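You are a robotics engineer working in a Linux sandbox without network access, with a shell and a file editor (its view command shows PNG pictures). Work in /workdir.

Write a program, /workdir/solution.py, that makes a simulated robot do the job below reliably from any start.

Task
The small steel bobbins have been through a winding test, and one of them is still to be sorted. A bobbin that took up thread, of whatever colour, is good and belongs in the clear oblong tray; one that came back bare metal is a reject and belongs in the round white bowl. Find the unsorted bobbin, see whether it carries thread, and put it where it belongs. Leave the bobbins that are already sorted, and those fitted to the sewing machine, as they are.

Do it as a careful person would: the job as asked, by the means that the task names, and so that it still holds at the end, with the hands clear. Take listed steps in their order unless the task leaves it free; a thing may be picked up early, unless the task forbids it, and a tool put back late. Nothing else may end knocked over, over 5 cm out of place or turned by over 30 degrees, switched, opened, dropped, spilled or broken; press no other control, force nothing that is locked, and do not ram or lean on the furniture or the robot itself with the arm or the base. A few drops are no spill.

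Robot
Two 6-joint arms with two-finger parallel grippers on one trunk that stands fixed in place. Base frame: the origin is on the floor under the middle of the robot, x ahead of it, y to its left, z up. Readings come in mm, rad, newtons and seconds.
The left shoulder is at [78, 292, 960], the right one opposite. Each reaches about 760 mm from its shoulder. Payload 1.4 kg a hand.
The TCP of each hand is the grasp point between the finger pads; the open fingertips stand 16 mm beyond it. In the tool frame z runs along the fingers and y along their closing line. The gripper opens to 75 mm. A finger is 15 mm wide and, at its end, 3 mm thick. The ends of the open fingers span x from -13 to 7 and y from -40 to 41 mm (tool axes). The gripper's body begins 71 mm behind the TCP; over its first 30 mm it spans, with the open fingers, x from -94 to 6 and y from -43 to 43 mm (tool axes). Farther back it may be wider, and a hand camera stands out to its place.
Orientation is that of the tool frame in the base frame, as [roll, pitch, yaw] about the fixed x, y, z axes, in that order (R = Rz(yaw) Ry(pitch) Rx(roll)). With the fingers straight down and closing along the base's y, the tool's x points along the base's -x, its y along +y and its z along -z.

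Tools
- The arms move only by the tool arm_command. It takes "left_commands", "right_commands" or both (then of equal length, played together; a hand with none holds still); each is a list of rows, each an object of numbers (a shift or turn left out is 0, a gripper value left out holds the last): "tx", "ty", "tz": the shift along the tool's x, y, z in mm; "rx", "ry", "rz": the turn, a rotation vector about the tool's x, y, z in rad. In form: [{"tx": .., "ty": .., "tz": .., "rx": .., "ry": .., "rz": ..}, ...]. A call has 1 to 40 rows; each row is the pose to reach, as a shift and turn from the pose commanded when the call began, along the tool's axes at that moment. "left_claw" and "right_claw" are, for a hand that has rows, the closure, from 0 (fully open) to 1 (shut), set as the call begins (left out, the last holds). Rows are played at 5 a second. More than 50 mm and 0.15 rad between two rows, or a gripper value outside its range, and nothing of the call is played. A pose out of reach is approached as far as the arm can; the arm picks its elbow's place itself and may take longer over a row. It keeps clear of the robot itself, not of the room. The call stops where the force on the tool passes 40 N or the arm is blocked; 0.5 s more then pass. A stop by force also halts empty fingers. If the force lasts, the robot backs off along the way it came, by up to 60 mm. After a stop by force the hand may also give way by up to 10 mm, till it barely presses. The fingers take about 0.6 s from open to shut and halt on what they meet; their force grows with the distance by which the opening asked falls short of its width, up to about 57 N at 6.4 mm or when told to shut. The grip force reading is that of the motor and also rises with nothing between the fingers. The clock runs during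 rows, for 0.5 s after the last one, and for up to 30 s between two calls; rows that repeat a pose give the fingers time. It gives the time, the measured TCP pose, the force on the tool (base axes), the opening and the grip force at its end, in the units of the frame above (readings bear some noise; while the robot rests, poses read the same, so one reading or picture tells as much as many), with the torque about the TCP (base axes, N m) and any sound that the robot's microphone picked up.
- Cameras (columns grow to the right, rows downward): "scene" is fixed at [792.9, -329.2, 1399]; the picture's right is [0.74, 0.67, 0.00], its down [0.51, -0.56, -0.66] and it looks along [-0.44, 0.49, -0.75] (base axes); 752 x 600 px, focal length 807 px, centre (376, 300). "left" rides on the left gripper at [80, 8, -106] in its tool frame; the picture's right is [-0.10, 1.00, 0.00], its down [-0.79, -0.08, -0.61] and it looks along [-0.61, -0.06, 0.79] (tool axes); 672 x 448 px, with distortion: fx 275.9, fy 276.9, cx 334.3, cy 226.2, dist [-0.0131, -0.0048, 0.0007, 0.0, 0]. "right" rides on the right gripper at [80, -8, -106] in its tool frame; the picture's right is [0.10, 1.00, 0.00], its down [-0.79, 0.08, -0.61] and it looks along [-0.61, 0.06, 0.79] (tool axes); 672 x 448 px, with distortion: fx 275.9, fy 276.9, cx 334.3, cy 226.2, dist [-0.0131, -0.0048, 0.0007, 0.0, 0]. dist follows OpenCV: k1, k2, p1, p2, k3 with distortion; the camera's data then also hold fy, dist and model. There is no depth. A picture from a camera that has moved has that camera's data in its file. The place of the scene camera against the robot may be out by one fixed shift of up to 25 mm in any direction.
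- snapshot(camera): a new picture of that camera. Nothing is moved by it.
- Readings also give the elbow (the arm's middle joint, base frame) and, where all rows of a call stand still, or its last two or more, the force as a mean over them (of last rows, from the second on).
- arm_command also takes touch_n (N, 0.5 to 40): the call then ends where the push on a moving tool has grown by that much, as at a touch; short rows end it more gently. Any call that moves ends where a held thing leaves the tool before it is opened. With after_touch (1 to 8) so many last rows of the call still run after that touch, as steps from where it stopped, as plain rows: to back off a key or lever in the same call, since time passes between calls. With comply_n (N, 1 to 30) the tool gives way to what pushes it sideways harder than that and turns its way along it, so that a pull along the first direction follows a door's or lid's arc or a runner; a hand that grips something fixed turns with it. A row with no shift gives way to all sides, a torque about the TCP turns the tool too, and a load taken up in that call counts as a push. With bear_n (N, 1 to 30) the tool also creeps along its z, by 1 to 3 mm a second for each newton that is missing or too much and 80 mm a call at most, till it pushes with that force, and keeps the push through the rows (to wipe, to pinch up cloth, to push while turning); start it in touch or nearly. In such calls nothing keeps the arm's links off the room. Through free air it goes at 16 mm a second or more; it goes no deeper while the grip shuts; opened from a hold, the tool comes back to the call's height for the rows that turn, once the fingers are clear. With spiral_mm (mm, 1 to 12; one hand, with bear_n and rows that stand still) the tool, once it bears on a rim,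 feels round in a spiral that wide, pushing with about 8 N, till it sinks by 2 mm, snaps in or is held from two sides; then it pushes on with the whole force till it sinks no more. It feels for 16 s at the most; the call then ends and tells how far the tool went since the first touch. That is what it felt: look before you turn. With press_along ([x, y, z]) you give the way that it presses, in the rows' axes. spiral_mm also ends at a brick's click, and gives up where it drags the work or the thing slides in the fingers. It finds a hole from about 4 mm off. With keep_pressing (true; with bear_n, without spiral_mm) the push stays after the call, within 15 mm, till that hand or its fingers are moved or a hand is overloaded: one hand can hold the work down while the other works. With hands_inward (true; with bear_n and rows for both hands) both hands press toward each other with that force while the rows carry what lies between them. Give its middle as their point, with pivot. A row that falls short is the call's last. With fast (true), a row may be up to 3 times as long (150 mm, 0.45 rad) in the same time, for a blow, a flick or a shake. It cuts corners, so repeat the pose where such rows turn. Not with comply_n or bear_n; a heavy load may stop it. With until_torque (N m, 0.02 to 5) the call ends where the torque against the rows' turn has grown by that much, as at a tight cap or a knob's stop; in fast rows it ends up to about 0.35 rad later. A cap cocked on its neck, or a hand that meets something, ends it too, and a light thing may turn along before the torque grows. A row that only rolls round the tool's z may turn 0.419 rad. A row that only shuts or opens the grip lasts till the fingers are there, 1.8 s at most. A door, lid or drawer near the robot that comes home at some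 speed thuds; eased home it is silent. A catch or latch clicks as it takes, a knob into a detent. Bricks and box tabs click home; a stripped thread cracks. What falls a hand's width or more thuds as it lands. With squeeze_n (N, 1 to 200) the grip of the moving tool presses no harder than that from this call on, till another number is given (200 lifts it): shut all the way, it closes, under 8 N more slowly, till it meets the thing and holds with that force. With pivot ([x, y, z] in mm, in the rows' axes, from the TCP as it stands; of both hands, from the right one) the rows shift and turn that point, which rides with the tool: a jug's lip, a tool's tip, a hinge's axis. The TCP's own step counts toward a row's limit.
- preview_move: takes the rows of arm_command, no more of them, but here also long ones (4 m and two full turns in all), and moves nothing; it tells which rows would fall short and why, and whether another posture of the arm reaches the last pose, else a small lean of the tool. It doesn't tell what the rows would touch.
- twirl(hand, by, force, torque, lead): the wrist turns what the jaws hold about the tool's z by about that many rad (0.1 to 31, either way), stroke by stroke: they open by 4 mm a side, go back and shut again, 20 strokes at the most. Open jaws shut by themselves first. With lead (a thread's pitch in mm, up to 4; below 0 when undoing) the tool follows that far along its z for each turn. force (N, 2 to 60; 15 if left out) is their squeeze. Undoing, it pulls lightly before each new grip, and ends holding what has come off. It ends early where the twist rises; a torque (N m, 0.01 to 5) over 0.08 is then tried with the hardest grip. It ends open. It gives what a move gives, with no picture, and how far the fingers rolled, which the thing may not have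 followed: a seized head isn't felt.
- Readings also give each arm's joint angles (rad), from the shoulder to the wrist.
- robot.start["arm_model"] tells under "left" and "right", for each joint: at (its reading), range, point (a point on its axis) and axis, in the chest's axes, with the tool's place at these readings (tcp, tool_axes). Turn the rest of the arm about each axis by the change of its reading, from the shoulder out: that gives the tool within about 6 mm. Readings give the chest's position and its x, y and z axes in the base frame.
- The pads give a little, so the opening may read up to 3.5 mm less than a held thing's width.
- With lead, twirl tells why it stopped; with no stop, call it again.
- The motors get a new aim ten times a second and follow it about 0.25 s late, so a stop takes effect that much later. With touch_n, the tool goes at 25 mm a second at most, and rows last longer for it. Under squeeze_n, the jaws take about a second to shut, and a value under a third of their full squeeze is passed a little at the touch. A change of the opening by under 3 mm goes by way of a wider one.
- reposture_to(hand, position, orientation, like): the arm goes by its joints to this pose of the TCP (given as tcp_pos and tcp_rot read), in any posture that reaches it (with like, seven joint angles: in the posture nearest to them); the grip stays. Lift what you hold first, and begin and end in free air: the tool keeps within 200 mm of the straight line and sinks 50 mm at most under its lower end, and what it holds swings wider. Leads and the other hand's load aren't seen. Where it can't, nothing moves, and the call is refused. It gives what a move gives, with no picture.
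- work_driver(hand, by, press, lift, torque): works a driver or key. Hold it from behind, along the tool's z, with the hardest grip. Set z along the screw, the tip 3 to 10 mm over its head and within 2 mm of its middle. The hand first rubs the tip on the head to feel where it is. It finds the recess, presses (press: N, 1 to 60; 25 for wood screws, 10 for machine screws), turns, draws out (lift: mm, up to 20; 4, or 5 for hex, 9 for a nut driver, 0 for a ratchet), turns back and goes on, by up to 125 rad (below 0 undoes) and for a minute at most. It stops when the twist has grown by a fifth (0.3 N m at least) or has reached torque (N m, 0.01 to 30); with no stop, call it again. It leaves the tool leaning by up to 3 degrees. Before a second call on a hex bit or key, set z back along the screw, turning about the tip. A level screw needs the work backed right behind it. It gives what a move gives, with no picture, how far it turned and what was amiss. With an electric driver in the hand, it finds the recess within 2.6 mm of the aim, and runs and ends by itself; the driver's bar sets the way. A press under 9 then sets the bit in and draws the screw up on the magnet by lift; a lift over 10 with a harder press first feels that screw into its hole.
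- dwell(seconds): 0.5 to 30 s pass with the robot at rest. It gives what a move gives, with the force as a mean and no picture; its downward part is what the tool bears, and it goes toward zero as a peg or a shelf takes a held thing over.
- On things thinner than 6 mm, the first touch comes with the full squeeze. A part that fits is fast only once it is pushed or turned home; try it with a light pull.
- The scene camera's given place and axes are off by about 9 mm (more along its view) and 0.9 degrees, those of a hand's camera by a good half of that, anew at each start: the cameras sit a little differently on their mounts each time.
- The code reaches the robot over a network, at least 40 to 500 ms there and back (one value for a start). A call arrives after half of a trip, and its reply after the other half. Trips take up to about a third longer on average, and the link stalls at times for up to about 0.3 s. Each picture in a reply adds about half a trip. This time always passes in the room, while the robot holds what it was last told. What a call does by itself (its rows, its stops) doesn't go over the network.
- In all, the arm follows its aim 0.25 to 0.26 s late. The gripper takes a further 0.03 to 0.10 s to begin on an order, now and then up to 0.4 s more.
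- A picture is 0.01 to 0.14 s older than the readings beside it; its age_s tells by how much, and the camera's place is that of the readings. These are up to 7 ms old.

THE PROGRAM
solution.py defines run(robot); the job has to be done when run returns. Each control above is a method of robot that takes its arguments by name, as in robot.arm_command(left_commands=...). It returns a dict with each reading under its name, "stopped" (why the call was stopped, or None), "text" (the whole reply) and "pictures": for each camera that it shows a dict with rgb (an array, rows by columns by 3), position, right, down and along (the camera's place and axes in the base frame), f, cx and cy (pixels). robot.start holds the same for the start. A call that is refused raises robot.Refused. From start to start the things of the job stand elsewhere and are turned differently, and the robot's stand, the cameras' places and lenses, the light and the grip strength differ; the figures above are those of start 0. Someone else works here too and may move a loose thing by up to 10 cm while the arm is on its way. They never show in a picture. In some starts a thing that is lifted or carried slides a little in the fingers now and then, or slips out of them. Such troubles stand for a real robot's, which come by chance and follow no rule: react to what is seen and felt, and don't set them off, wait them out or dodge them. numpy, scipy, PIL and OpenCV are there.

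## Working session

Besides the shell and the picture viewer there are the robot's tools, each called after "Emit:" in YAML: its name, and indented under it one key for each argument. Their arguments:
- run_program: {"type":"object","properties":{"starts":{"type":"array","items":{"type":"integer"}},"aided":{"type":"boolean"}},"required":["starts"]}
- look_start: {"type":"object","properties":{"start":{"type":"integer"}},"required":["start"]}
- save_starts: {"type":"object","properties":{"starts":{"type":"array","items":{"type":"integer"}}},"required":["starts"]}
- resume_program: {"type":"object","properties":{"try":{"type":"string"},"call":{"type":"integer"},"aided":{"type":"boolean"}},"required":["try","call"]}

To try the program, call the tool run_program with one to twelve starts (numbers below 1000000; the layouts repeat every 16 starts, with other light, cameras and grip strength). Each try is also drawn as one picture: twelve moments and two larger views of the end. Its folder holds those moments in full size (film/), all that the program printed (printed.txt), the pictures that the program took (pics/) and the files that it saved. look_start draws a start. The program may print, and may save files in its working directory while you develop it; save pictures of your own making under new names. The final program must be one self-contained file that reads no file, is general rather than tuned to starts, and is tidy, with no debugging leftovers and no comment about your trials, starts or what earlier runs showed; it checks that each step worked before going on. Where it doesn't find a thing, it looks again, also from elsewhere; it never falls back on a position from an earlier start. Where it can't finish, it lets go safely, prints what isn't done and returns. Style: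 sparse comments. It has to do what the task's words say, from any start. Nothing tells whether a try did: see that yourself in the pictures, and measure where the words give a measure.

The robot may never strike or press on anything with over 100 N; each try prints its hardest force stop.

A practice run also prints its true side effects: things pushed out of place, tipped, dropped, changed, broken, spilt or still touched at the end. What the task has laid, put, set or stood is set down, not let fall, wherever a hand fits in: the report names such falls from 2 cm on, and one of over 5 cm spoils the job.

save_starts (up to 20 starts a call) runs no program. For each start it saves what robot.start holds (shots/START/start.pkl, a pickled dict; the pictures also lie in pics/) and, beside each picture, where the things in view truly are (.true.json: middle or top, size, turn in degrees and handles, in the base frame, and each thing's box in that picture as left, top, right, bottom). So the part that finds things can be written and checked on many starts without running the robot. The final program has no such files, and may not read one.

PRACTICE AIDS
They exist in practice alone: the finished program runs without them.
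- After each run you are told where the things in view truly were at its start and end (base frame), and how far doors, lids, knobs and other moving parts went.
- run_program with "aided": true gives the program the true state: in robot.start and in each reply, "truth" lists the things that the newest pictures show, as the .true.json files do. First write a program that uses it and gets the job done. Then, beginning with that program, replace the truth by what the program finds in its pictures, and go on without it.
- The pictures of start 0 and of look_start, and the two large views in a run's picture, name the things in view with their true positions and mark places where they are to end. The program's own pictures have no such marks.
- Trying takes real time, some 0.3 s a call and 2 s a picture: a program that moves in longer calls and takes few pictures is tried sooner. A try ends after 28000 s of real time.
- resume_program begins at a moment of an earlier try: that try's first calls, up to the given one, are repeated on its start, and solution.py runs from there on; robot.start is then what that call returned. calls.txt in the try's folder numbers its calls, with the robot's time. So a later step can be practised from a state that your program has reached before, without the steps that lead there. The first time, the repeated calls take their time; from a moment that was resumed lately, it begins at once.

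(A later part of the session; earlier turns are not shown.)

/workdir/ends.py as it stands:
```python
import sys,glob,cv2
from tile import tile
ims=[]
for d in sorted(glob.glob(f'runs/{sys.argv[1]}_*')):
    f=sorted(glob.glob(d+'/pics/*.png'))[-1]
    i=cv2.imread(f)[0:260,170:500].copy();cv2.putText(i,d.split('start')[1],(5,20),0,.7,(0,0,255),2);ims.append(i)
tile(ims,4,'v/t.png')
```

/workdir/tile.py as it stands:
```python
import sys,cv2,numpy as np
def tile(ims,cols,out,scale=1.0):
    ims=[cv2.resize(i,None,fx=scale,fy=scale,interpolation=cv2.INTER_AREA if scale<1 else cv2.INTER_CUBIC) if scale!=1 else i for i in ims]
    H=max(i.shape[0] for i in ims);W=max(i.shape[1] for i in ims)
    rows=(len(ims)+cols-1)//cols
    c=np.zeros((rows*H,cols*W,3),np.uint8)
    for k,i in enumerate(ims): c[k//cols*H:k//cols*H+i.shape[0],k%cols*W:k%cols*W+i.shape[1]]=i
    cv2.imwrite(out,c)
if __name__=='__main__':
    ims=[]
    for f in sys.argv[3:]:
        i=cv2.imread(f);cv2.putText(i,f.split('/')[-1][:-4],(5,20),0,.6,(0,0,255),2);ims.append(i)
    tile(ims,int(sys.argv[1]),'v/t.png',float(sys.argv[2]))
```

View /workdir/v/t.png

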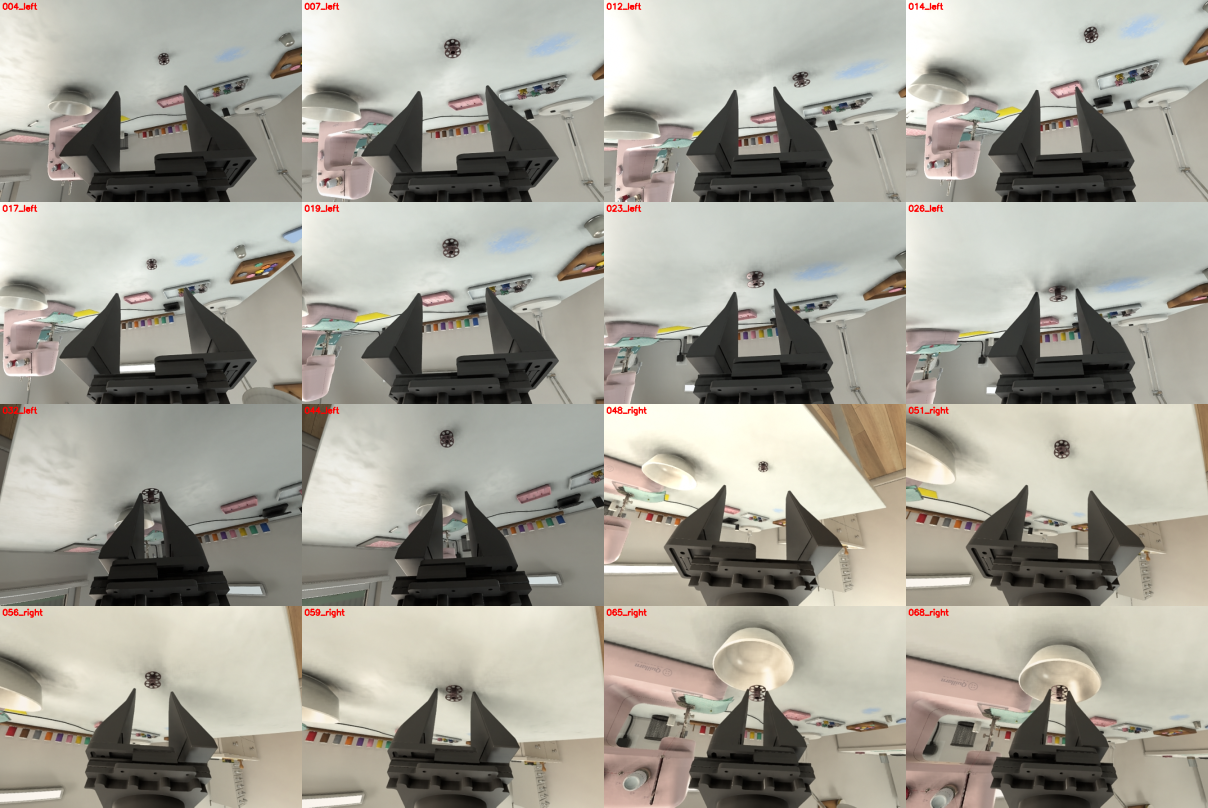

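Emit:
run_program:
  starts: [200,201,202,203,204,205,206,207,208,209,210,211]

```text
start 200: the program ran to its end; ended at 58 s after 29 calls; force stops 0; side effects: none; picture: runs/025_start200/film.png
truly, at the start (base frame, mm): empty bobbin middle [481.0, 141.0, 756.0], turned 12.0 degrees; bead bowl top [437.0, -167.0, 754.0], turned 72.0 degrees; bead bowl middle [437.0, -167.0, 771.0], turned 72.0 degrees; thimble middle [600.0, 290.0, 760.0], turned -90.0 degrees; marking chalk middle [598.0, 381.0, 753.0], turned -70.0 degrees; bobbin cover middle [634.0, -270.0, 802.0], slid to 0.0 (shut 0.0, open 34.0); needle bar middle [670.0, -271.0, 854.0], slid to 0.1 (shut 0.0, open 15.0); green sewing button middle [676.0, 354.0, 755.0], turned -32.0 degrees; dotted fabric piece middle [661.0, -236.0, 802.0]; floral fabric piece middle [662.0, -235.0, 800.0]; bobbin of yellow thread middle [729.0, 171.0, 760.0], turned -42.0 degrees; bobbin of blue thread middle [729.0, 202.0, 760.0], turned -68.0 degrees; bobbin of white thread middle [729.0, 233.0, 760.0], turned -46.0 degrees; presser foot middle [675.0, -271.0, 820.0], slid to 0.5 (shut 0.0, open 7.0); grey sewing button middle [713.0, 333.0, 755.0], turned -46.0 degrees; button tray middle [700.0, 360.0, 757.0], turned -90.0 degrees
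truly, at the end (base frame, mm): empty bobbin middle [446.0, -180.0, 760.0], turned -18.0 degrees; bead bowl top [439.0, -166.0, 754.0], turned 73.0 degrees; bead bowl middle [439.0, -166.0, 771.0], turned 73.0 degrees; spindle cap middle [617.0, -349.0, 925.0], turned -90.0 degrees; top thread bobbin middle [625.0, -349.0, 924.0], turned -90.0 degrees; speed switch middle [628.0, -401.0, 905.0], slid to 0.0 (shut 0.0, open 10.0); sewing light button middle [635.0, -392.0, 930.0], slid to -0.0 (shut 0.0, open 2.0); start and stop button middle [621.0, -400.0, 854.0], slid to -0.0 (shut 0.0, open 2.0); handwheel middle [666.0, -443.0, 908.0], turned to -0.0 degrees (shut 0.0, open 360.0); bobbin cover middle [634.0, -270.0, 802.0], slid to 0.0 (shut 0.0, open 34.0); sewing machine middle [664.0, -321.0, 879.0], turned -90.0 degrees; lint brush middle [591.0, -516.0, 754.0], turned -82.0 degrees; needle bar middle [670.0, -271.0, 854.0], slid to 0.1 (shut 0.0, open 15.0); presser foot middle [675.0, -271.0, 820.0], slid to 0.5 (shut 0.0, open 7.0); dotted fabric piece middle [661.0, -236.0, 802.0]; floral fabric piece middle [662.0, -235.0, 800.0]
truly, parts that move: bobbin cover slides from 0 (shut) to 34 (open) mm: 0 at the start, 0 to 0 on the way, 0 at the end; needle bar slides from 0 (shut) to 15 (open) mm: 0.1 at the start, 0.1 to 0.1 on the way, 0.1 at the end; presser foot slides from 0 (shut) to 7 (open) mm: 0.5 at the start, 0.5 to 0.5 on the way, 0.5 at the end; bobbin winder spindle turns from 0 (shut) to 360 (open) degrees: -0 at the start, -0 to -0 on the way, -0 at the end; start and stop button slides from 0 (shut) to 2 (open) mm: -0 at the start, -0 to -0 on the way, -0 at the end; thread tension knob turns from 0 (shut) to 270 (open) degrees: 135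 at the start, 135 to 135 on the way, 135 at the end; thread take-up lever turns from 0 (shut) to 60 (open) degrees: 0 at the start, 0 to 0 on the way, 0 at the end; speed switch slides from 0 (shut) to 10 (open) mm: 0 at the start, 0 to 0 on the way, 0 at the end
Done: the bobbin is in the bowl.

start 201: the program ran to its end; ended at 55 s after 27 calls; force stops 0; side effects: none; picture: runs/025_start201/film.png
truly, at the start (base frame, mm): empty bobbin middle [495.0, 60.0, 756.0], turned -64.0 degrees; bead bowl top [428.0, -225.0, 754.0], turned 132.0 degrees; bead bowl middle [428.0, -225.0, 771.0], turned 132.0 degrees; marking chalk middle [648.0, 331.0, 753.0], turned -70.0 degrees; thimble middle [650.0, 240.0, 760.0], turned -90.0 degrees; thread tension knob middle [666.0, -350.0, 924.0], turned to 135.0 degrees (shut 0.0, open 270.0); green sewing button middle [726.0, 304.0, 755.0], turned -32.0 degrees; purple sewing button middle [746.0, 345.0, 755.0], turned -66.0 degrees; orange sewing button middle [746.0, 328.0, 755.0], turned -6.0 degrees
truly, at the end (base frame, mm): empty bobbin middle [430.0, -225.0, 760.0], turned -92.0 degrees; bead bowl top [428.0, -225.0, 754.0], turned 132.0 degrees; bead bowl middle [428.0, -225.0, 771.0], turned 132.0 degrees; thread tension knob middle [666.0, -350.0, 924.0], turned to 135.0 degrees (shut 0.0, open 270.0); spindle cap middle [667.0, -399.0, 925.0], turned -90.0 degrees; top thread bobbin middle [675.0, -399.0, 924.0], turned -90.0 degrees; start and stop button middle [671.0, -450.0, 854.0], slid to -0.0 (shut 0.0, open 2.0); marking chalk middle [648.0, 331.0, 753.0], turned -70.0 degrees
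truly, parts that move: thread tension knob turns from 0 (shut) to 270 (open) degrees: 135 at the start, 135 to 135 on the way, 135 at the end; bobbin cover slides from 0 (shut) to 34 (open) mm: 0 at the start, 0 to 0 on the way, 0 at the end; needle bar slides from 0 (shut) to 15 (open) mm: 0.1 at the start, 0.1 to 0.1 on the way, 0.1 at the end; presser foot slides from 0 (shut) to 7 (open) mm: 0.5 at the start, 0.5 to 0.5 on the way, 0.5 at the end; start and stop button slides from 0 (shut) to 2 (open) mm: -0 at the start, -0 to -0 on the way, -0 at the end; presser foot lever turns from 0 (shut) to 75 (open) degrees: -0 at the start, -0 to -0 on the way, -0 at the end; bobbin winder spindle turns from 0 (shut) to 360 (open) degrees: -0 at the start, -0 to -0 on the way, -0 at the end; thread take-up lever turns from 0 (shut) to 60 (open) degrees: 0 at the start, 0 to 0 on the way, 0 at the end
Done: the bobbin is in the bowl.

start 202: the program ran to its end; ended at 118 s after 54 calls; force stops 0; side effects: none; picture: runs/025_start202/film.png
truly, at the start (base frame, mm): empty bobbin middle [519.0, 250.0, 756.0], turned 81.0 degrees; bead bowl top [569.0, -121.0, 754.0], turned -132.0 degrees; bead bowl middle [569.0, -121.0, 771.0], turned -132.0 degrees; thread tension knob middle [666.0, -250.0, 924.0], turned to 135.0 degrees (shut 0.0, open 270.0); spindle cap middle [667.0, -299.0, 925.0], turned -90.0 degrees; bobbin cover middle [684.0, -220.0, 802.0], slid to 0.0 (shut 0.0, open 34.0); top thread bobbin middle [675.0, -299.0, 924.0], turned -90.0 degrees; dotted fabric piece middle [711.0, -186.0, 802.0]; lower bobbin middle [698.0, -216.0, 794.0], turned -90.0 degrees; floral fabric piece middle [712.0, -185.0, 800.0]; needle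 bar middle [720.0, -221.0, 854.0], slid to 0.1 (shut 0.0, open 15.0); presser foot middle [725.0, -221.0, 820.0], slid to 0.5 (shut 0.0, open 7.0); sewing light button middle [685.0, -342.0, 930.0], slid to -0.0 (shut 0.0, open 2.0)
truly, at the end (base frame, mm): empty bobbin middle [571.0, -123.0, 760.0], turned 31.0 degrees; bead bowl top [569.0, -121.0, 754.0], turned -132.0 degrees; spindle cap middle [667.0, -299.0, 925.0], turned -90.0 degrees; top thread bobbin middle [675.0, -299.0, 924.0], turned -90.0 degrees; speed switch middle [678.0, -351.0, 905.0], slid to 0.0 (shut 0.0, open 10.0); thread tension knob middle [666.0, -250.0, 924.0], turned to 135.0 degrees (shut 0.0, open 270.0); sewing light button middle [685.0, -342.0, 930.0], slid to -0.0 (shut 0.0, open 2.0); start and stop button middle [671.0, -350.0, 854.0], slid to -0.0 (shut 0.0, open 2.0); bead bowl middle [569.0, -121.0, 771.0], turned -132.0 degrees; thimble middle [650.0, 340.0, 760.0], turned -90.0 degrees; marking chalk middle [648.0, 431.0, 753.0], turned -70.0 degrees; lint brush middle [641.0, -466.0, 754.0], turned -82.0 degrees; handwheel middle [716.0, -393.0, 908.0], turned to -0.0 degrees (shut 0.0, open 360.0); bobbin winder spindle middle [722.0, -332.0, 974.0], turned to -0.0 degrees (shut 0.0, open 360.0)
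truly, parts that move: thread tension knob turns from 0 (shut) to 270 (open) degrees: 135 at the start, 135 to 135 on the way, 135 at the end; bobbin cover slides from 0 (shut) to 34 (open) mm: 0 at the start, 0 to 0 on the way, 0 at the end; needle bar slides from 0 (shut) to 15 (open) mm: 0.1 at the start, 0.1 to 0.1 on the way, 0.1 at the end; presser foot slides from 0 (shut) to 7 (open) mm: 0.5 at the start, 0.5 to 0.5 on the way, 0.5 at the end; sewing light button slides from 0 (shut) to 2 (open) mm: -0 at the start, -0 to -0 on the way, -0 at the end; speed switch slides from 0 (shut) to 10 (open) mm: 0 at the start, 0 to 0 on the way, 0 at the end; start and stop button slides from 0 (shut) to 2 (open) mm: -0 at the start, -0 to -0 on the way, -0 at the end; handwheel turns from 0 (shut) to 360 (open) degrees: -0 at the start, -0 to -0 on the way, -0 at the end
Done: the bobbin is in the bowl.

start 203: the program ran to its end; ended at 67 s after 33 calls; force stops 0; side effects: none; picture: runs/025_start203/film.png
truly, at the start (base frame, mm): empty bobbin middle [607.0, 100.0, 756.0], turned 118.0 degrees; bead bowl top [541.0, -55.0, 754.0], turned -99.0 degrees; bead bowl middle [541.0, -55.0, 771.0], turned -99.0 degrees; thread tension knob middle [716.0, -350.0, 924.0], turned to 135.0 degrees (shut 0.0, open 270.0); spindle cap middle [717.0, -399.0, 925.0], turned -90.0 degrees; bobbin cover middle [734.0, -320.0, 802.0], slid to 0.0 (shut 0.0, open 34.0); top thread bobbin middle [725.0, -399.0, 924.0], turned -90.0 degrees; thimble middle [700.0, 240.0, 760.0], turned -90.0 degrees
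truly, at the end (base frame, mm): empty bobbin middle [544.0, -59.0, 760.0], turned 105.0 degrees; bead bowl top [541.0, -55.0, 754.0], turned -99.0 degrees
truly, parts that move: thread tension knob turns from 0 (shut) to 270 (open) degrees: 135 at the start, 135 to 135 on the way, 135 at the end; bobbin cover slides from 0 (shut) to 34 (open) mm: 0 at the start, 0 to 0 on the way, 0 at the end; thread take-up lever turns from 0 (shut) to 60 (open) degrees: 0 at the start, 0 to 0 on the way, 0 at the end; needle bar slides from 0 (shut) to 15 (open) mm: 0.1 at the start, 0.1 to 0.1 on the way, 0.1 at the end; presser foot slides from 0 (shut) to 7 (open) mm: 0.5 at the start, 0.5 to 0.5 on the way, 0.5 at the end; presser foot lever turns from 0 (shut) to 75 (open) degrees: -0 at the start, -0 to -0 on the way, -0 at the end
Looking again: the bobbin is no longer where it was
Done: the bobbin is in the bowl.

start 204: the program ran to its end; ended at 51 s after 26 calls; force stops 0; side effects: none; picture: runs/025_start204/film.png
truly, at the start (base frame, mm): empty bobbin middle [472.0, 2.0, 756.0], turned 129.0 degrees; bead bowl top [407.0, -148.0, 754.0], turned 77.0 degrees; bead bowl middle [407.0, -148.0, 771.0], turned 77.0 degrees; thimble middle [650.0, 240.0, 760.0], turned -90.0 degrees; thread tension knob middle [666.0, -350.0, 924.0], turned to 135.0 degrees (shut 0.0, open 270.0); marking chalk middle [648.0, 331.0, 753.0], turned -70.0 degrees
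truly, at the end (base frame, mm): empty bobbin middle [405.0, -153.0, 760.0], turned 121.0 degrees; bead bowl top [409.0, -152.0, 754.0], turned 79.0 degrees; bead bowl middle [409.0, -152.0, 771.0], turned 79.0 degrees; thread tension knob middle [666.0, -350.0, 924.0], turned to 135.0 degrees (shut 0.0, open 270.0); spindle cap middle [667.0, -399.0, 925.0], turned -90.0 degrees; top thread bobbin middle [675.0, -399.0, 924.0], turned -90.0 degrees; start and stop button middle [671.0, -450.0, 854.0], slid to -0.0 (shut 0.0, open 2.0)
truly, parts that move: thread tension knob turns from 0 (shut) to 270 (open) degrees: 135 at the start, 135 to 135 on the way, 135 at the end; bobbin cover slides from 0 (shut) to 34 (open) mm: 0 at the start, 0 to 0 on the way, 0 at the end; needle bar slides from 0 (shut) to 15 (open) mm: 0.1 at the start, 0.1 to 0.1 on the way, 0.1 at the end; presser foot slides from 0 (shut) to 7 (open) mm: 0.5 at the start, 0.5 to 0.5 on the way, 0.5 at the end; presser foot lever turns from 0 (shut) to 75 (open) degrees: -0 at the start, -0 to -0 on the way, -0 at the end; start and stop button slides from 0 (shut) to 2 (open) mm: -0 at the start, -0 to -0 on the way, -0 at the end; thread take-up lever turns from 0 (shut) to 60 (open) degrees: 0 at the start, 0 to 0 on the way, 0 at the end
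Done: the bobbin is in the bowl.

start 205: the program ran to its end; ended at 57 s after 28 calls; force stops 0; side effects: none; picture: runs/025_start205/film.png
truly, at the start (base frame, mm): empty bobbin middle [508.0, 197.0, 756.0], turned 99.0 degrees; bead bowl top [444.0, 44.0, 754.0], turned 44.0 degrees; bead bowl middle [444.0, 44.0, 771.0], turned 44.0 degrees; thimble middle [650.0, 340.0, 760.0], turned -90.0 degrees
truly, at the end (base frame, mm): empty bobbin middle [445.0, 39.0, 760.0], turned 78.0 degrees; bead bowl top [442.0, 41.0, 754.0], turned 44.0 degrees; bead bowl middle [442.0, 41.0, 771.0], turned 44.0 degrees; start and stop button middle [671.0, -350.0, 854.0], slid to -0.0 (shut 0.0, open 2.0); lint brush middle [641.0, -466.0, 754.0], turned -82.0 degrees
truly, parts that move: speed switch slides from 0 (shut) to 10 (open) mm: 0 at the start, 0 to 0 on the way, 0 at the end; thread tension knob turns from 0 (shut) to 270 (open) degrees: 135 at the start, 135 to 135 on the way, 135 at the end; sewing light button slides from 0 (shut) to 2 (open) mm: -0 at the start, -0 to -0 on the way, -0 at the end; start and stop button slides from 0 (shut) to 2 (open) mm: -0 at the start, -0 to -0 on the way, -0 at the end; bobbin cover slides from 0 (shut) to 34 (open) mm: 0 at the start, 0 to 0 on the way, 0 at the end; needle bar slides from 0 (shut) to 15 (open) mm: 0.1 at the start, 0.1 to 0.1 on the way, 0.1 at the end; presser foot slides from 0 (shut) to 7 (open) mm: 0.5 at the start, 0.5 to 0.5 on the way, 0.5 at the end; presser foot lever turns from 0 (shut) to 75 (open) degrees: -0 at the start, -0 to -0 on the way, -0 at the end
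Done: the bobbin is in the bowl.

start 206: the program ran to its end; ended at 78 s after 43 calls; force stops 0; side effects: none; picture: runs/025_start206/film.png
truly, at the start (base frame, mm): empty bobbin middle [429.0, 50.0, 756.0], turned 85.0 degrees; bead bowl top [521.0, -26.0, 754.0], turned 179.0 degrees; bead bowl middle [521.0, -26.0, 771.0], turned 179.0 degrees; spindle cap middle [667.0, -349.0, 925.0], turned -90.0 degrees; top thread bobbin middle [675.0, -349.0, 924.0], turned -90.0 degrees; needle bar middle [720.0, -271.0, 854.0], slid to 0.1 (shut 0.0, open 15.0); sewing light button middle [685.0, -392.0, 930.0], slid to -0.0 (shut 0.0, open 2.0); speed switch middle [678.0, -401.0, 905.0], slid to 0.0 (shut 0.0, open 10.0); start and stop button middle [671.0, -400.0, 854.0], slid to -0.0 (shut 0.0, open 2.0); sewing machine middle [714.0, -321.0, 879.0], turned -90.0 degrees; bobbin winder spindle middle [722.0, -382.0, 974.0], turned to -0.0 degrees (shut 0.0, open 360.0)
truly, at the end (base frame, mm): empty bobbin middle [531.0, -31.0, 760.0], turned 79.0 degrees; bead bowl top [521.0, -26.0, 754.0], turned 179.0 degrees; spindle cap middle [667.0, -349.0, 925.0], turned -90.0 degrees; thread tension knob middle [666.0, -300.0, 924.0], turned to 135.0 degrees (shut 0.0, open 270.0); top thread bobbin middle [675.0, -349.0, 924.0], turned -90.0 degrees; speed switch middle [678.0, -401.0, 905.0], slid to 0.0 (shut 0.0, open 10.0); sewing light button middle [685.0, -392.0, 930.0], slid to -0.0 (shut 0.0, open 2.0); start and stop button middle [671.0, -400.0, 854.0], slid to -0.0 (shut 0.0, open 2.0)
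truly, parts that move: needle bar slides from 0 (shut) to 15 (open) mm: 0.1 at the start, 0.1 to 0.1 on the way, 0.1 at the end; sewing light button slides from 0 (shut) to 2 (open) mm: -0 at the start, -0 to -0 on the way, -0 at the end; speed switch slides from 0 (shut) to 10 (open) mm: 0 at the start, 0 to 0 on the way, 0 at the end; start and stop button slides from 0 (shut) to 2 (open) mm: -0 at the start, -0 to -0 on the way, -0 at the end; bobbin winder spindle turns from 0 (shut) to 360 (open) degrees: -0 at the start, -0 to -0 on the way, -0 at the end; bobbin cover slides from 0 (shut) to 34 (open) mm: 0 at the start, 0 to 0 on the way, 0 at the end; presser foot slides from 0 (shut) to 7 (open) mm: 0.5 at the start, 0.5 to 0.5 on the way, 0.5 at the end; thread tension knob turns from 0 (shut) to 270 (open) degrees: 135 at the start, 135 to 135 on the way, 135 at the end
Looking again: the bobbin is no longer where it was
Done: the bobbin is in the bowl.

start 207: the program ran to its end; ended at 104 s after 55 calls; force stops 0; side effects: none; picture: runs/025_start207/film.png
truly, at the start (base frame, mm): empty bobbin middle [633.0, 125.0, 756.0], turned 152.0 degrees; bead bowl top [638.0, -140.0, 754.0], turned 89.0 degrees; bead bowl middle [638.0, -140.0, 771.0], turned 89.0 degrees; thimble middle [700.0, 340.0, 760.0], turned -90.0 degrees; thread tension knob middle [716.0, -250.0, 924.0], turned to 135.0 degrees (shut 0.0, open 270.0); thread take-up lever middle [738.0, -233.0, 942.0], turned to 0.0 degrees (shut 0.0, open 60.0); spindle cap middle [717.0, -299.0, 925.0], turned -90.0 degrees
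truly, at the end (base frame, mm): empty bobbin middle [634.0, -141.0, 760.0], turned 117.0 degrees; bead bowl top [638.0, -140.0, 754.0], turned 89.0 degrees
truly, parts that move: thread tension knob turns from 0 (shut) to 270 (open) degrees: 135 at the start, 135 to 135 on the way, 135 at the end; thread take-up lever turns from 0 (shut) to 60 (open) degrees: 0 at the start, 0 to 0 on the way, 0 at the end; bobbin cover slides from 0 (shut) to 34 (open) mm: 0 at the start, 0 to 0 on the way, 0 at the end; needle bar slides from 0 (shut) to 15 (open) mm: 0.1 at the start, 0.1 to 0.1 on the way, 0.1 at the end; presser foot slides from 0 (shut) to 7 (open) mm: 0.5 at the start, 0.5 to 0.5 on the way, 0.5 at the end; presser foot lever turns from 0 (shut) to 75 (open) degrees: -0 at the start, -0 to -0 on the way, -0 at the end
Done: the bobbin is in the bowl.

start 208: the program ran to its end; ended at 64 s after 35 calls; force stops 0; side effects: none; picture: runs/025_start208/film.png
truly, at the start (base frame, mm): empty bobbin middle [428.0, 101.0, 756.0], turned -45.0 degrees; bead bowl top [576.0, -81.0, 754.0], turned 51.0 degrees; bead bowl middle [576.0, -81.0, 771.0], turned 51.0 degrees; thread tension knob middle [666.0, -300.0, 924.0], turned to 135.0 degrees (shut 0.0, open 270.0); spindle cap middle [667.0, -349.0, 925.0], turned -90.0 degrees; bobbin cover middle [684.0, -270.0, 802.0], slid to 0.0 (shut 0.0, open 34.0); top thread bobbin middle [675.0, -349.0, 924.0], turned -90.0 degrees; dotted fabric piece middle [711.0, -236.0, 802.0]; floral fabric piece middle [712.0, -235.0, 800.0]; marking chalk middle [648.0, 381.0, 753.0], turned -70.0 degrees; needle bar middle [720.0, -271.0, 854.0], slid to 0.1 (shut 0.0, open 15.0)
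truly, at the end (base frame, mm): empty bobbin middle [581.0, -80.0, 760.0], turned -71.0 degrees; bead bowl top [576.0, -81.0, 754.0], turned 51.0 degrees; spindle cap middle [667.0, -349.0, 925.0], turned -90.0 degrees; thread tension knob middle [666.0, -300.0, 924.0], turned to 135.0 degrees (shut 0.0, open 270.0); top thread bobbin middle [675.0, -349.0, 924.0], turned -90.0 degrees; sewing light button middle [685.0, -392.0, 930.0], slid to -0.0 (shut 0.0, open 2.0); start and stop button middle [671.0, -400.0, 854.0], slid to -0.0 (shut 0.0, open 2.0); marking chalk middle [648.0, 381.0, 753.0], turned -70.0 degrees; thimble middle [650.0, 290.0, 760.0], turned -90.0 degrees; bobbin winder spindle middle [722.0, -382.0, 974.0], turned to -0.0 degrees (shut 0.0, open 360.0)
truly, parts that move: thread tension knob turns from 0 (shut) to 270 (open) degrees: 135 at the start, 135 to 135 on the way, 135 at the end; bobbin cover slides from 0 (shut) to 34 (open) mm: 0 at the start, 0 to 0 on the way, 0 at the end; needle bar slides from 0 (shut) to 15 (open) mm: 0.1 at the start, 0.1 to 0.1 on the way, 0.1 at the end; presser foot slides from 0 (shut) to 7 (open) mm: 0.5 at the start, 0.5 to 0.5 on the way, 0.5 at the end; presser foot lever turns from 0 (shut) to 75 (open) degrees: -0 at the start, -0 to -0 on the way, -0 at the end; start and stop button slides from 0 (shut) to 2 (open) mm: -0 at the start, -0 to -0 on the way, -0 at the end; sewing light button slides from 0 (shut) to 2 (open) mm: -0 at the start, -0 to -0 on the way, -0 at the end; bobbin winder spindle turns from 0 (shut) to 360 (open) degrees: -0 at the start, -0 to -0 on the way, -0 at the end
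Done: the bobbin is in the bowl.

start 209: the program ran to its end; ended at 79 s after 35 calls; force stops 0; side effects: none; picture: runs/025_start209/film.png
truly, at the start (base frame, mm): empty bobbin middle [536.0, 70.0, 756.0], turned 95.0 degrees; bead bowl top [591.0, -23.0, 754.0], turned 16.0 degrees; bead bowl middle [591.0, -23.0, 771.0], turned 16.0 degrees; thread tension knob middle [666.0, -300.0, 924.0], turned to 135.0 degrees (shut 0.0, open 270.0); spindle cap middle [667.0, -349.0, 925.0], turned -90.0 degrees; top thread bobbin middle [675.0, -349.0, 924.0], turned -90.0 degrees
truly, at the end (base frame, mm): empty bobbin middle [592.0, -26.0, 760.0], turned 98.0 degrees; bead bowl top [590.0, -23.0, 754.0], turned 18.0 degrees; spindle cap middle [667.0, -349.0, 925.0], turned -90.0 degrees; thread tension knob middle [666.0, -300.0, 924.0], turned to 135.0 degrees (shut 0.0, open 270.0); top thread bobbin middle [675.0, -349.0, 924.0], turned -90.0 degrees; speed switch middle [678.0, -401.0, 905.0], slid to 0.0 (shut 0.0, open 10.0); start and stop button middle [671.0, -400.0, 854.0], slid to -0.0 (shut 0.0, open 2.0)
truly, parts that move: thread tension knob turns from 0 (shut) to 270 (open) degrees: 135 at the start, 135 to 135 on the way, 135 at the end; speed switch slides from 0 (shut) to 10 (open) mm: 0 at the start, 0 to 0 on the way, 0 at the end; sewing light button slides from 0 (shut) to 2 (open) mm: -0 at the start, -0 to -0 on the way, -0 at the end; start and stop button slides from 0 (shut) to 2 (open) mm: -0 at the start, -0 to -0 on the way, -0 at the end; bobbin cover slides from 0 (shut) to 34 (open) mm: 0 at the start, 0 to 0 on the way, 0 at the end; presser foot slides from 0 (shut) to 7 (open) mm: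 0.5 at the start, 0.5 to 0.5 on the way, 0.5 at the end; needle bar slides from 0 (shut) to 15 (open) mm: 0.1 at the start, 0.1 to 0.1 on the way, 0.1 at the end; presser foot lever turns from 0 (shut) to 75 (open) degrees: -0 at the start, -0 to -0 on the way, -0 at the end
Done: the bobbin is in the bowl.

start 210: the program ran to its end; ended at 53 s after 26 calls; force stops 0; side effects: none; picture: runs/025_start210/film.png
truly, at the start (base frame, mm): empty bobbin middle [429.0, -9.0, 756.0], turned -170.0 degrees; bead bowl top [479.0, -158.0, 754.0], turned -126.0 degrees; bead bowl middle [479.0, -158.0, 771.0], turned -126.0 degrees; thread tension knob middle [616.0, -350.0, 924.0], turned to 135.0 degrees (shut 0.0, open 270.0); spindle cap middle [617.0, -399.0, 925.0], turned -90.0 degrees; top thread bobbin middle [625.0, -399.0, 924.0], turned -90.0 degrees; bobbin cover middle [634.0, -320.0, 802.0], slid to 0.0 (shut 0.0, open 34.0); dotted fabric piece middle [661.0, -286.0, 802.0]; needle bar middle [670.0, -321.0, 854.0], slid to 0.1 (shut 0.0, open 15.0); floral fabric piece middle [662.0, -285.0, 800.0]; sewing light button middle [634.0, -442.0, 930.0], slid to -0.0 (shut 0.0, open 2.0); presser foot middle [675.0, -321.0, 820.0], slid to 0.5 (shut 0.0, open 7.0); speed switch middle [628.0, -451.0, 905.0], slid to 0.0 (shut 0.0, open 10.0); marking chalk middle [598.0, 331.0, 753.0], turned -70.0 degrees; sewing machine middle [664.0, -371.0, 879.0], turned -90.0 degrees; presser foot lever middle [708.0, -323.0, 859.0], turned to -0.0 degrees (shut 0.0, open 75.0)
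truly, at the end (base frame, mm): empty bobbin middle [474.0, -163.0, 760.0], turned 170.0 degrees; bead bowl top [480.0, -160.0, 754.0], turned -126.0 degrees; thread tension knob middle [616.0, -350.0, 924.0], turned to 135.0 degrees (shut 0.0, open 270.0); spindle cap middle [617.0, -399.0, 925.0], turned -90.0 degrees; bead bowl middle [480.0, -160.0, 771.0], turned -126.0 degrees; top thread bobbin middle [625.0, -399.0, 924.0], turned -90.0 degrees; sewing light button middle [634.0, -442.0, 930.0], slid to -0.0 (shut 0.0, open 2.0); start and stop button middle [621.0, -450.0, 854.0], slid to -0.0 (shut 0.0, open 2.0); marking chalk middle [598.0, 331.0, 753.0], turned -70.0 degrees; bobbin cover middle [634.0, -320.0, 802.0], slid to 0.0 (shut 0.0, open 34.0); bobbin winder spindle middle [672.0, -432.0, 974.0], turned to -0.0 degrees (shut 0.0, open 360.0); sewing machine middle [664.0, -371.0, 879.0], turned -90.0 degrees; needle bar middle [670.0, -321.0, 854.0], slid to 0.1 (shut 0.0, open 15.0); dotted fabric piece middle [661.0, -286.0, 802.0]; floral fabric piece middle [662.0, -285.0, 800.0]; presser foot middle [675.0, -321.0, 820.0], slid to 0.5 (shut 0.0, open 7.0)
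truly, parts that move: thread tension knob turns from 0 (shut) to 270 (open) degrees: 135 at the start, 135 to 135 on the way, 135 at the end; bobbin cover slides from 0 (shut) to 34 (open) mm: 0 at the start, 0 to 0 on the way, 0 at the end; needle bar slides from 0 (shut) to 15 (open) mm: 0.1 at the start, 0.1 to 0.1 on the way, 0.1 at the end; sewing light button slides from 0 (shut) to 2 (open) mm: -0 at the start, -0 to -0 on the way, -0 at the end; presser foot slides from 0 (shut) to 7 (open) mm: 0.5 at the start, 0.5 to 0.5 on the way, 0.5 at the end; speed switch slides from 0 (shut) to 10 (open) mm: 0 at the start, 0 to 0 on the way, 0 at the end; presser foot lever turns from 0 (shut) to 75 (open) degrees: -0 at the start, -0 to -0 on the way, -0 at the end; bobbin winder spindle turns from 0 (shut) to 360 (open) degrees: -0 at the start, -0 to -0 on the way, -0 at the end
Done: the bobbin is in the bowl.

start 211: the program ran to its end; ended at 139 s after 71 calls; force stops 0; side effects: none; picture: runs/025_start211/film.png
truly, at the start (base frame, mm): empty bobbin middle [551.0, 116.0, 756.0], turned 147.0 degrees; bead bowl top [498.0, -195.0, 754.0], turned -73.0 degrees; bead bowl middle [498.0, -195.0, 771.0], turned -73.0 degrees; marking chalk middle [648.0, 331.0, 753.0], turned -70.0 degrees; thimble middle [650.0, 240.0, 760.0], turned -90.0 degrees
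truly, at the end (base frame, mm): empty bobbin middle [500.0, -194.0, 760.0], turned 110.0 degrees; bead bowl top [498.0, -195.0, 754.0], turned -73.0 degrees; bead bowl middle [498.0, -195.0, 771.0], turned -73.0 degrees; thread tension knob middle [666.0, -350.0, 924.0], turned to 135.0 degrees (shut 0.0, open 270.0); spindle cap middle [667.0, -399.0, 925.0], turned -90.0 degrees; top thread bobbin middle [675.0, -399.0, 924.0], turned -90.0 degrees; sewing light button middle [684.0, -442.0, 930.0], slid to -0.0 (shut 0.0, open 2.0); start and stop button middle [671.0, -450.0, 854.0], slid to -0.0 (shut 0.0, open 2.0); marking chalk middle [648.0, 331.0, 753.0], turned -70.0 degrees
truly, parts that move: thread tension knob turns from 0 (shut) to 270 (open) degrees: 135 at the start, 135 to 135 on the way, 135 at the end; sewing light button slides from 0 (shut) to 2 (open) mm: -0 at the start, -0 to -0 on the way, -0 at the end; start and stop button slides from 0 (shut) to 2 (open) mm: -0 at the start, -0 to -0 on the way, -0 at the end; bobbin cover slides from 0 (shut) to 34 (open) mm: 0 at the start, 0 to 0 on the way, 0 at the end; thread take-up lever turns from 0 (shut) to 60 (open) degrees: 0 at the start, 0 to 0 on the way, 0 at the end; needle bar slides from 0 (shut) to 15 (open) mm: 0.1 at the start, 0.1 to 0.1 on the way, 0.1 at the end; presser foot slides from 0 (shut) to 7 (open) mm: 0.5 at the start, 0.5 to 0.5 on the way, 0.5 at the end; presser foot lever turns from 0 (shut) to 75 (open) degrees: -0 at the start, -0 to -0 on the way, -0 at the end
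Looking again: the bobbin is no longer where it was
Done: the bobbin is in the bowl.
```

Emit:
run_program:
  starts: [212,213,214,215]

```text
start 212: the program ran to its end; ended at 66 s after 35 calls; force stops 0; side effects: none; picture: runs/026_start212/film.png
truly, at the start (base frame, mm): empty bobbin middle [340.0, 29.0, 756.0], turned -100.0 degrees; bead bowl top [534.0, -110.0, 754.0], turned 172.0 degrees; bead bowl middle [534.0, -110.0, 771.0], turned 172.0 degrees; spindle cap middle [617.0, -349.0, 925.0], turned -90.0 degrees; top thread bobbin middle [625.0, -349.0, 924.0], turned -90.0 degrees; bobbin cover middle [634.0, -270.0, 802.0], slid to 0.0 (shut 0.0, open 34.0); dotted fabric piece middle [661.0, -236.0, 802.0]; floral fabric piece middle [662.0, -235.0, 800.0]; sewing light button middle [635.0, -392.0, 930.0], slid to -0.0 (shut 0.0, open 2.0); speed switch middle [628.0, -401.0, 905.0], slid to 0.0 (shut 0.0, open 10.0); sewing machine middle [664.0, -321.0, 879.0], turned -90.0 degrees; handwheel middle [666.0, -443.0, 908.0], turned to -0.0 degrees (shut 0.0, open 360.0)
truly, at the end (base frame, mm): empty bobbin middle [538.0, -113.0, 760.0], turned -104.0 degrees; bead bowl top [537.0, -110.0, 754.0], turned 173.0 degrees; top thread bobbin middle [625.0, -349.0, 924.0], turned -90.0 degrees; speed switch middle [628.0, -401.0, 905.0], slid to 0.0 (shut 0.0, open 10.0); handwheel middle [666.0, -443.0, 908.0], turned to -0.0 degrees (shut 0.0, open 360.0); bobbin cover middle [634.0, -270.0, 802.0], slid to 0.0 (shut 0.0, open 34.0); sewing machine middle [664.0, -321.0, 879.0], turned -90.0 degrees; bead bowl middle [537.0, -110.0, 771.0], turned 173.0 degrees; lint brush middle [591.0, -516.0, 754.0],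 turned -82.0 degrees; dotted fabric piece middle [661.0, -236.0, 802.0]; floral fabric piece middle [662.0, -235.0, 800.0]
truly, parts that move: bobbin cover slides from 0 (shut) to 34 (open) mm: 0 at the start, 0 to 0 on the way, 0 at the end; sewing light button slides from 0 (shut) to 2 (open) mm: -0 at the start, -0 to -0 on the way, -0 at the end; speed switch slides from 0 (shut) to 10 (open) mm: 0 at the start, 0 to 0 on the way, 0 at the end; handwheel turns from 0 (shut) to 360 (open) degrees: -0 at the start, -0 to -0 on the way, -0 at the end; needle bar slides from 0 (shut) to 15 (open) mm: 0.1 at the start, 0.1 to 0.1 on the way, 0.1 at the end; presser foot slides from 0 (shut) to 7 (open) mm: 0.5 at the start, 0.5 to 0.5 on the way, 0.5 at the end; presser foot lever turns from 0 (shut) to 75 (open) degrees: -0 at the start, -0 to -0 on the way, -0 at the end
Looking again: the bobbin is no longer where it was
Done: the bobbin is in the bowl.

start 213: the program ran to its end; ended at 57 s after 28 calls; force stops 0; side effects: none; picture: runs/026_start213/film.png
truly, at the start (base frame, mm): empty bobbin middle [525.0, -31.0, 756.0], turned 84.0 degrees; bead bowl top [573.0, -254.0, 754.0], turned 118.0 degrees; marking chalk middle [648.0, 331.0, 753.0], turned -70.0 degrees; bead bowl middle [573.0, -254.0, 771.0], turned 118.0 degrees; thread tension knob middle [666.0, -350.0, 924.0], turned to 135.0 degrees (shut 0.0, open 270.0); thimble middle [650.0, 240.0, 760.0], turned -90.0 degrees; spindle cap middle [667.0, -399.0, 925.0], turned -90.0 degrees; top thread bobbin middle [675.0, -399.0, 924.0], turned -90.0 degrees; green sewing button middle [726.0, 304.0, 755.0], turned -32.0 degrees; sewing light button middle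 [684.0, -442.0, 930.0], slid to -0.0 (shut 0.0, open 2.0); purple sewing button middle [746.0, 345.0, 755.0], turned -66.0 degrees; bobbin cover middle [684.0, -320.0, 802.0], slid to 0.0 (shut 0.0, open 34.0); orange sewing button middle [746.0, 328.0, 755.0], turned -6.0 degrees; speed switch middle [678.0, -451.0, 905.0], slid to 0.0 (shut 0.0, open 10.0); needle bar middle [720.0, -321.0, 854.0], slid to 0.1 (shut 0.0, open 15.0); button tray middle [750.0, 310.0, 757.0], turned -90.0 degrees
truly, at the end (base frame, mm): empty bobbin middle [574.0, -257.0, 760.0], turned 60.0 degrees; bead bowl top [573.0, -254.0, 754.0], turned 118.0 degrees; bead bowl middle [573.0, -254.0, 771.0], turned 118.0 degrees; thread tension knob middle [666.0, -350.0, 924.0], turned to 135.0 degrees (shut 0.0, open 270.0); spindle cap middle [667.0, -399.0, 925.0], turned -90.0 degrees; top thread bobbin middle [675.0, -399.0, 924.0], turned -90.0 degrees; speed switch middle [678.0, -451.0, 905.0], slid to 0.0 (shut 0.0, open 10.0); sewing light button middle [684.0, -442.0, 930.0], slid to -0.0 (shut 0.0, open 2.0); start and stop button middle [671.0, -450.0, 854.0], slid to -0.0 (shut 0.0, open 2.0); marking chalk middle [648.0, 331.0, 753.0], turned -70.0 degrees; bobbin cover middle [684.0, -320.0, 802.0], slid to 0.0 (shut 0.0, open 34.0)
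truly, parts that move: thread tension knob turns from 0 (shut) to 270 (open) degrees: 135 at the start, 135 to 135 on the way, 135 at the end; sewing light button slides from 0 (shut) to 2 (open) mm: -0 at the start, -0 to -0 on the way, -0 at the end; bobbin cover slides from 0 (shut) to 34 (open) mm: 0 at the start, 0 to 0 on the way, 0 at the end; speed switch slides from 0 (shut) to 10 (open) mm: 0 at the start, 0 to 0 on the way, 0 at the end; needle bar slides from 0 (shut) to 15 (open) mm: 0.1 at the start, 0.1 to 0.1 on the way, 0.1 at the end; presser foot slides from 0 (shut) to 7 (open) mm: 0.5 at the start, 0.5 to 0.5 on the way, 0.5 at the end; presser foot lever turns from 0 (shut) to 75 (open) degrees: -0 at the start, -0 to -0 on the way, -0 at the end; bobbin winder spindle turns from 0 (shut) to 360 (open) degrees: -0 at the start, -0 to -0 on the way, -0 at the end
Done: the bobbin is in the bowl.

start 214: the program ran to its end; ended at 106 s after 49 calls; force stops 0; side effects: none; picture: runs/026_start214/film.png
truly, at the start (base frame, mm): empty bobbin middle [352.0, 151.0, 756.0], turned 149.0 degrees; bead bowl top [428.0, -192.0, 754.0], turned -52.0 degrees; bead bowl middle [428.0, -192.0, 771.0], turned -52.0 degrees; thread tension knob middle [616.0, -300.0, 924.0], turned to 135.0 degrees (shut 0.0, open 270.0); spindle cap middle [617.0, -349.0, 925.0], turned -90.0 degrees; top thread bobbin middle [625.0, -349.0, 924.0], turned -90.0 degrees; bobbin cover middle [634.0, -270.0, 802.0], slid to 0.0 (shut 0.0, open 34.0); thimble middle [600.0, 290.0, 760.0], turned -90.0 degrees; dotted fabric piece middle [661.0, -236.0, 802.0]; floral fabric piece middle [662.0, -235.0, 800.0]; sewing light button middle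 [635.0, -392.0, 930.0], slid to -0.0 (shut 0.0, open 2.0); speed switch middle [628.0, -401.0, 905.0], slid to 0.0 (shut 0.0, open 10.0); start and stop button middle [621.0, -400.0, 854.0], slid to -0.0 (shut 0.0, open 2.0); sewing machine middle [664.0, -321.0, 879.0], turned -90.0 degrees; bobbin winder spindle middle [672.0, -382.0, 974.0], turned to -0.0 degrees (shut 0.0, open 360.0)
truly, at the end (base frame, mm): empty bobbin middle [436.0, -202.0, 760.0], turned 106.0 degrees; bead bowl top [428.0, -192.0, 754.0], turned -51.0 degrees; bead bowl middle [428.0, -192.0, 771.0], turned -51.0 degrees; spindle cap middle [617.0, -349.0, 925.0], turned -90.0 degrees; top thread bobbin middle [625.0, -349.0, 924.0], turned -90.0 degrees; start and stop button middle [621.0, -400.0, 854.0], slid to -0.0 (shut 0.0, open 2.0); bobbin cover middle [634.0, -270.0, 802.0], slid to 0.0 (shut 0.0, open 34.0); sewing machine middle [664.0, -321.0, 879.0], turned -90.0 degrees; lint brush middle [591.0, -516.0, 754.0], turned -82.0 degrees; needle bar middle [670.0, -271.0, 854.0], slid to 0.1 (shut 0.0, open 15.0); presser foot middle [675.0, -271.0, 820.0], slid to 0.5 (shut 0.0, open 7.0); dotted fabric piece middle [661.0, -236.0, 802.0]; floral fabric piece middle [662.0, -235.0, 800.0]
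truly, parts that move: thread tension knob turns from 0 (shut) to 270 (open) degrees: 135 at the start, 135 to 135 on the way, 135 at the end; bobbin cover slides from 0 (shut) to 34 (open) mm: 0 at the start, 0 to 0 on the way, 0 at the end; sewing light button slides from 0 (shut) to 2 (open) mm: -0 at the start, -0 to -0 on the way, -0 at the end; speed switch slides from 0 (shut) to 10 (open) mm: 0 at the start, 0 to 0 on the way, 0 at the end; start and stop button slides from 0 (shut) to 2 (open) mm: -0 at the start, -0 to -0 on the way, -0 at the end; bobbin winder spindle turns from 0 (shut) to 360 (open) degrees: -0 at the start, -0 to -0 on the way, -0 at the end; handwheel turns from 0 (shut) to 360 (open) degrees: -0 at the start, -0 to -0 on the way, -0 at the end; needle bar slides from 0 (shut) to 15 (open) mm: 0.1 at the start, 0.1 to 0.1 on the way, 0.1 at the end
Looking again: the bobbin is no longer where it was
Done: the bobbin is in the bowl.

start 215: the program ran to its end; ended at 171 s after 65 calls; force stops 0; side effects: none; picture: runs/026_start215/film.png
truly, at the start (base frame, mm): empty bobbin middle [581.0, 193.0, 756.0], turned 103.0 degrees; bead bowl top [608.0, -108.0, 754.0], turned 145.0 degrees; bead bowl middle [608.0, -108.0, 771.0], turned 145.0 degrees; thread tension knob middle [716.0, -300.0, 924.0], turned to 135.0 degrees (shut 0.0, open 270.0)
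truly, at the end (base frame, mm): empty bobbin middle [606.0, -110.0, 760.0], turned 60.0 degrees; bead bowl top [611.0, -109.0, 754.0], turned 145.0 degrees
truly, parts that move: thread tension knob turns from 0 (shut) to 270 (open) degrees: 135 at the start, 135 to 135 on the way, 135 at the end; bobbin cover slides from 0 (shut) to 34 (open) mm: 0 at the start, 0 to 0 on the way, 0 at the end; needle bar slides from 0 (shut) to 15 (open) mm: 0.1 at the start, 0.1 to 0.1 on the way, 0.1 at the end; presser foot slides from 0 (shut) to 7 (open) mm: 0.5 at the start, 0.5 to 0.5 on the way, 0.5 at the end; presser foot lever turns from 0 (shut) to 75 (open) degrees: -0 at the start, -0 to -0 on the way, -0 at the end; thread take-up lever turns from 0 (shut) to 60 (open) degrees: 0 at the start, 0 to 0 on the way, 0 at the end
Done: the bobbin is in the bowl.
```

```bash
cd /workdir && export OMP_NUM_THREADS=1 OPENBLAS_NUM_THREADS=1 && for s in 203 206 211; do echo "== $s"; python3 t44.py 025_start$s 9 | cut -c1-40; done; python3 ends.py '02[56]'; md5sum solution.py sol.py
```

```text
== 203
000_scene.png [620. 105. 742.] 0.88 [566
004_left.png [613.  96. 755.] 0.87 [552.
007_left.png [632.  39. 758.] 0.83 [546.
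009_left.png [633.  38. 758.] 0.84 [546.
012_left.png [632.  41. 757.] 0.85 [548.
014_left.png [629.  41. 757.] 0.87 [548.
019_left.png [627.  41. 758.] 0.81 [548.
== 206
000_scene.png [436.  55. 745.] 0.78 [538
004_right.png [431.  67. 761.] 0.86 [538
007_right.png [434.  54. 766.] 0.67 [522
009_right.png [431.  67. 762.] 0.85 [517
012_right.png [472.  83. 763.] 0.86 [515
014_right.png [507. 101. 765.] 0.88 [516
020_left.png [509.  76. 755.] 0.85 [523.
== 211
000_scene.png [530.  99. 748.] 0.8 [ 470
004_right.png [551. 110. 740.] 0.86 [ 47
007_right.png [549. 114. 747.] 0.92 [ 47
013_right.png -
016_right.png [593.  82. 743.] 0.88 [ 47
021_left.png [597.  85. 749.] 0.89 [ 489
024_left.png [601.  90. 752.] 0.9 [ 489.
53fa1562da838a52b5387e6b81aa8565  solution.py
53fa1562da838a52b5387e6b81aa8565  sol.py
```

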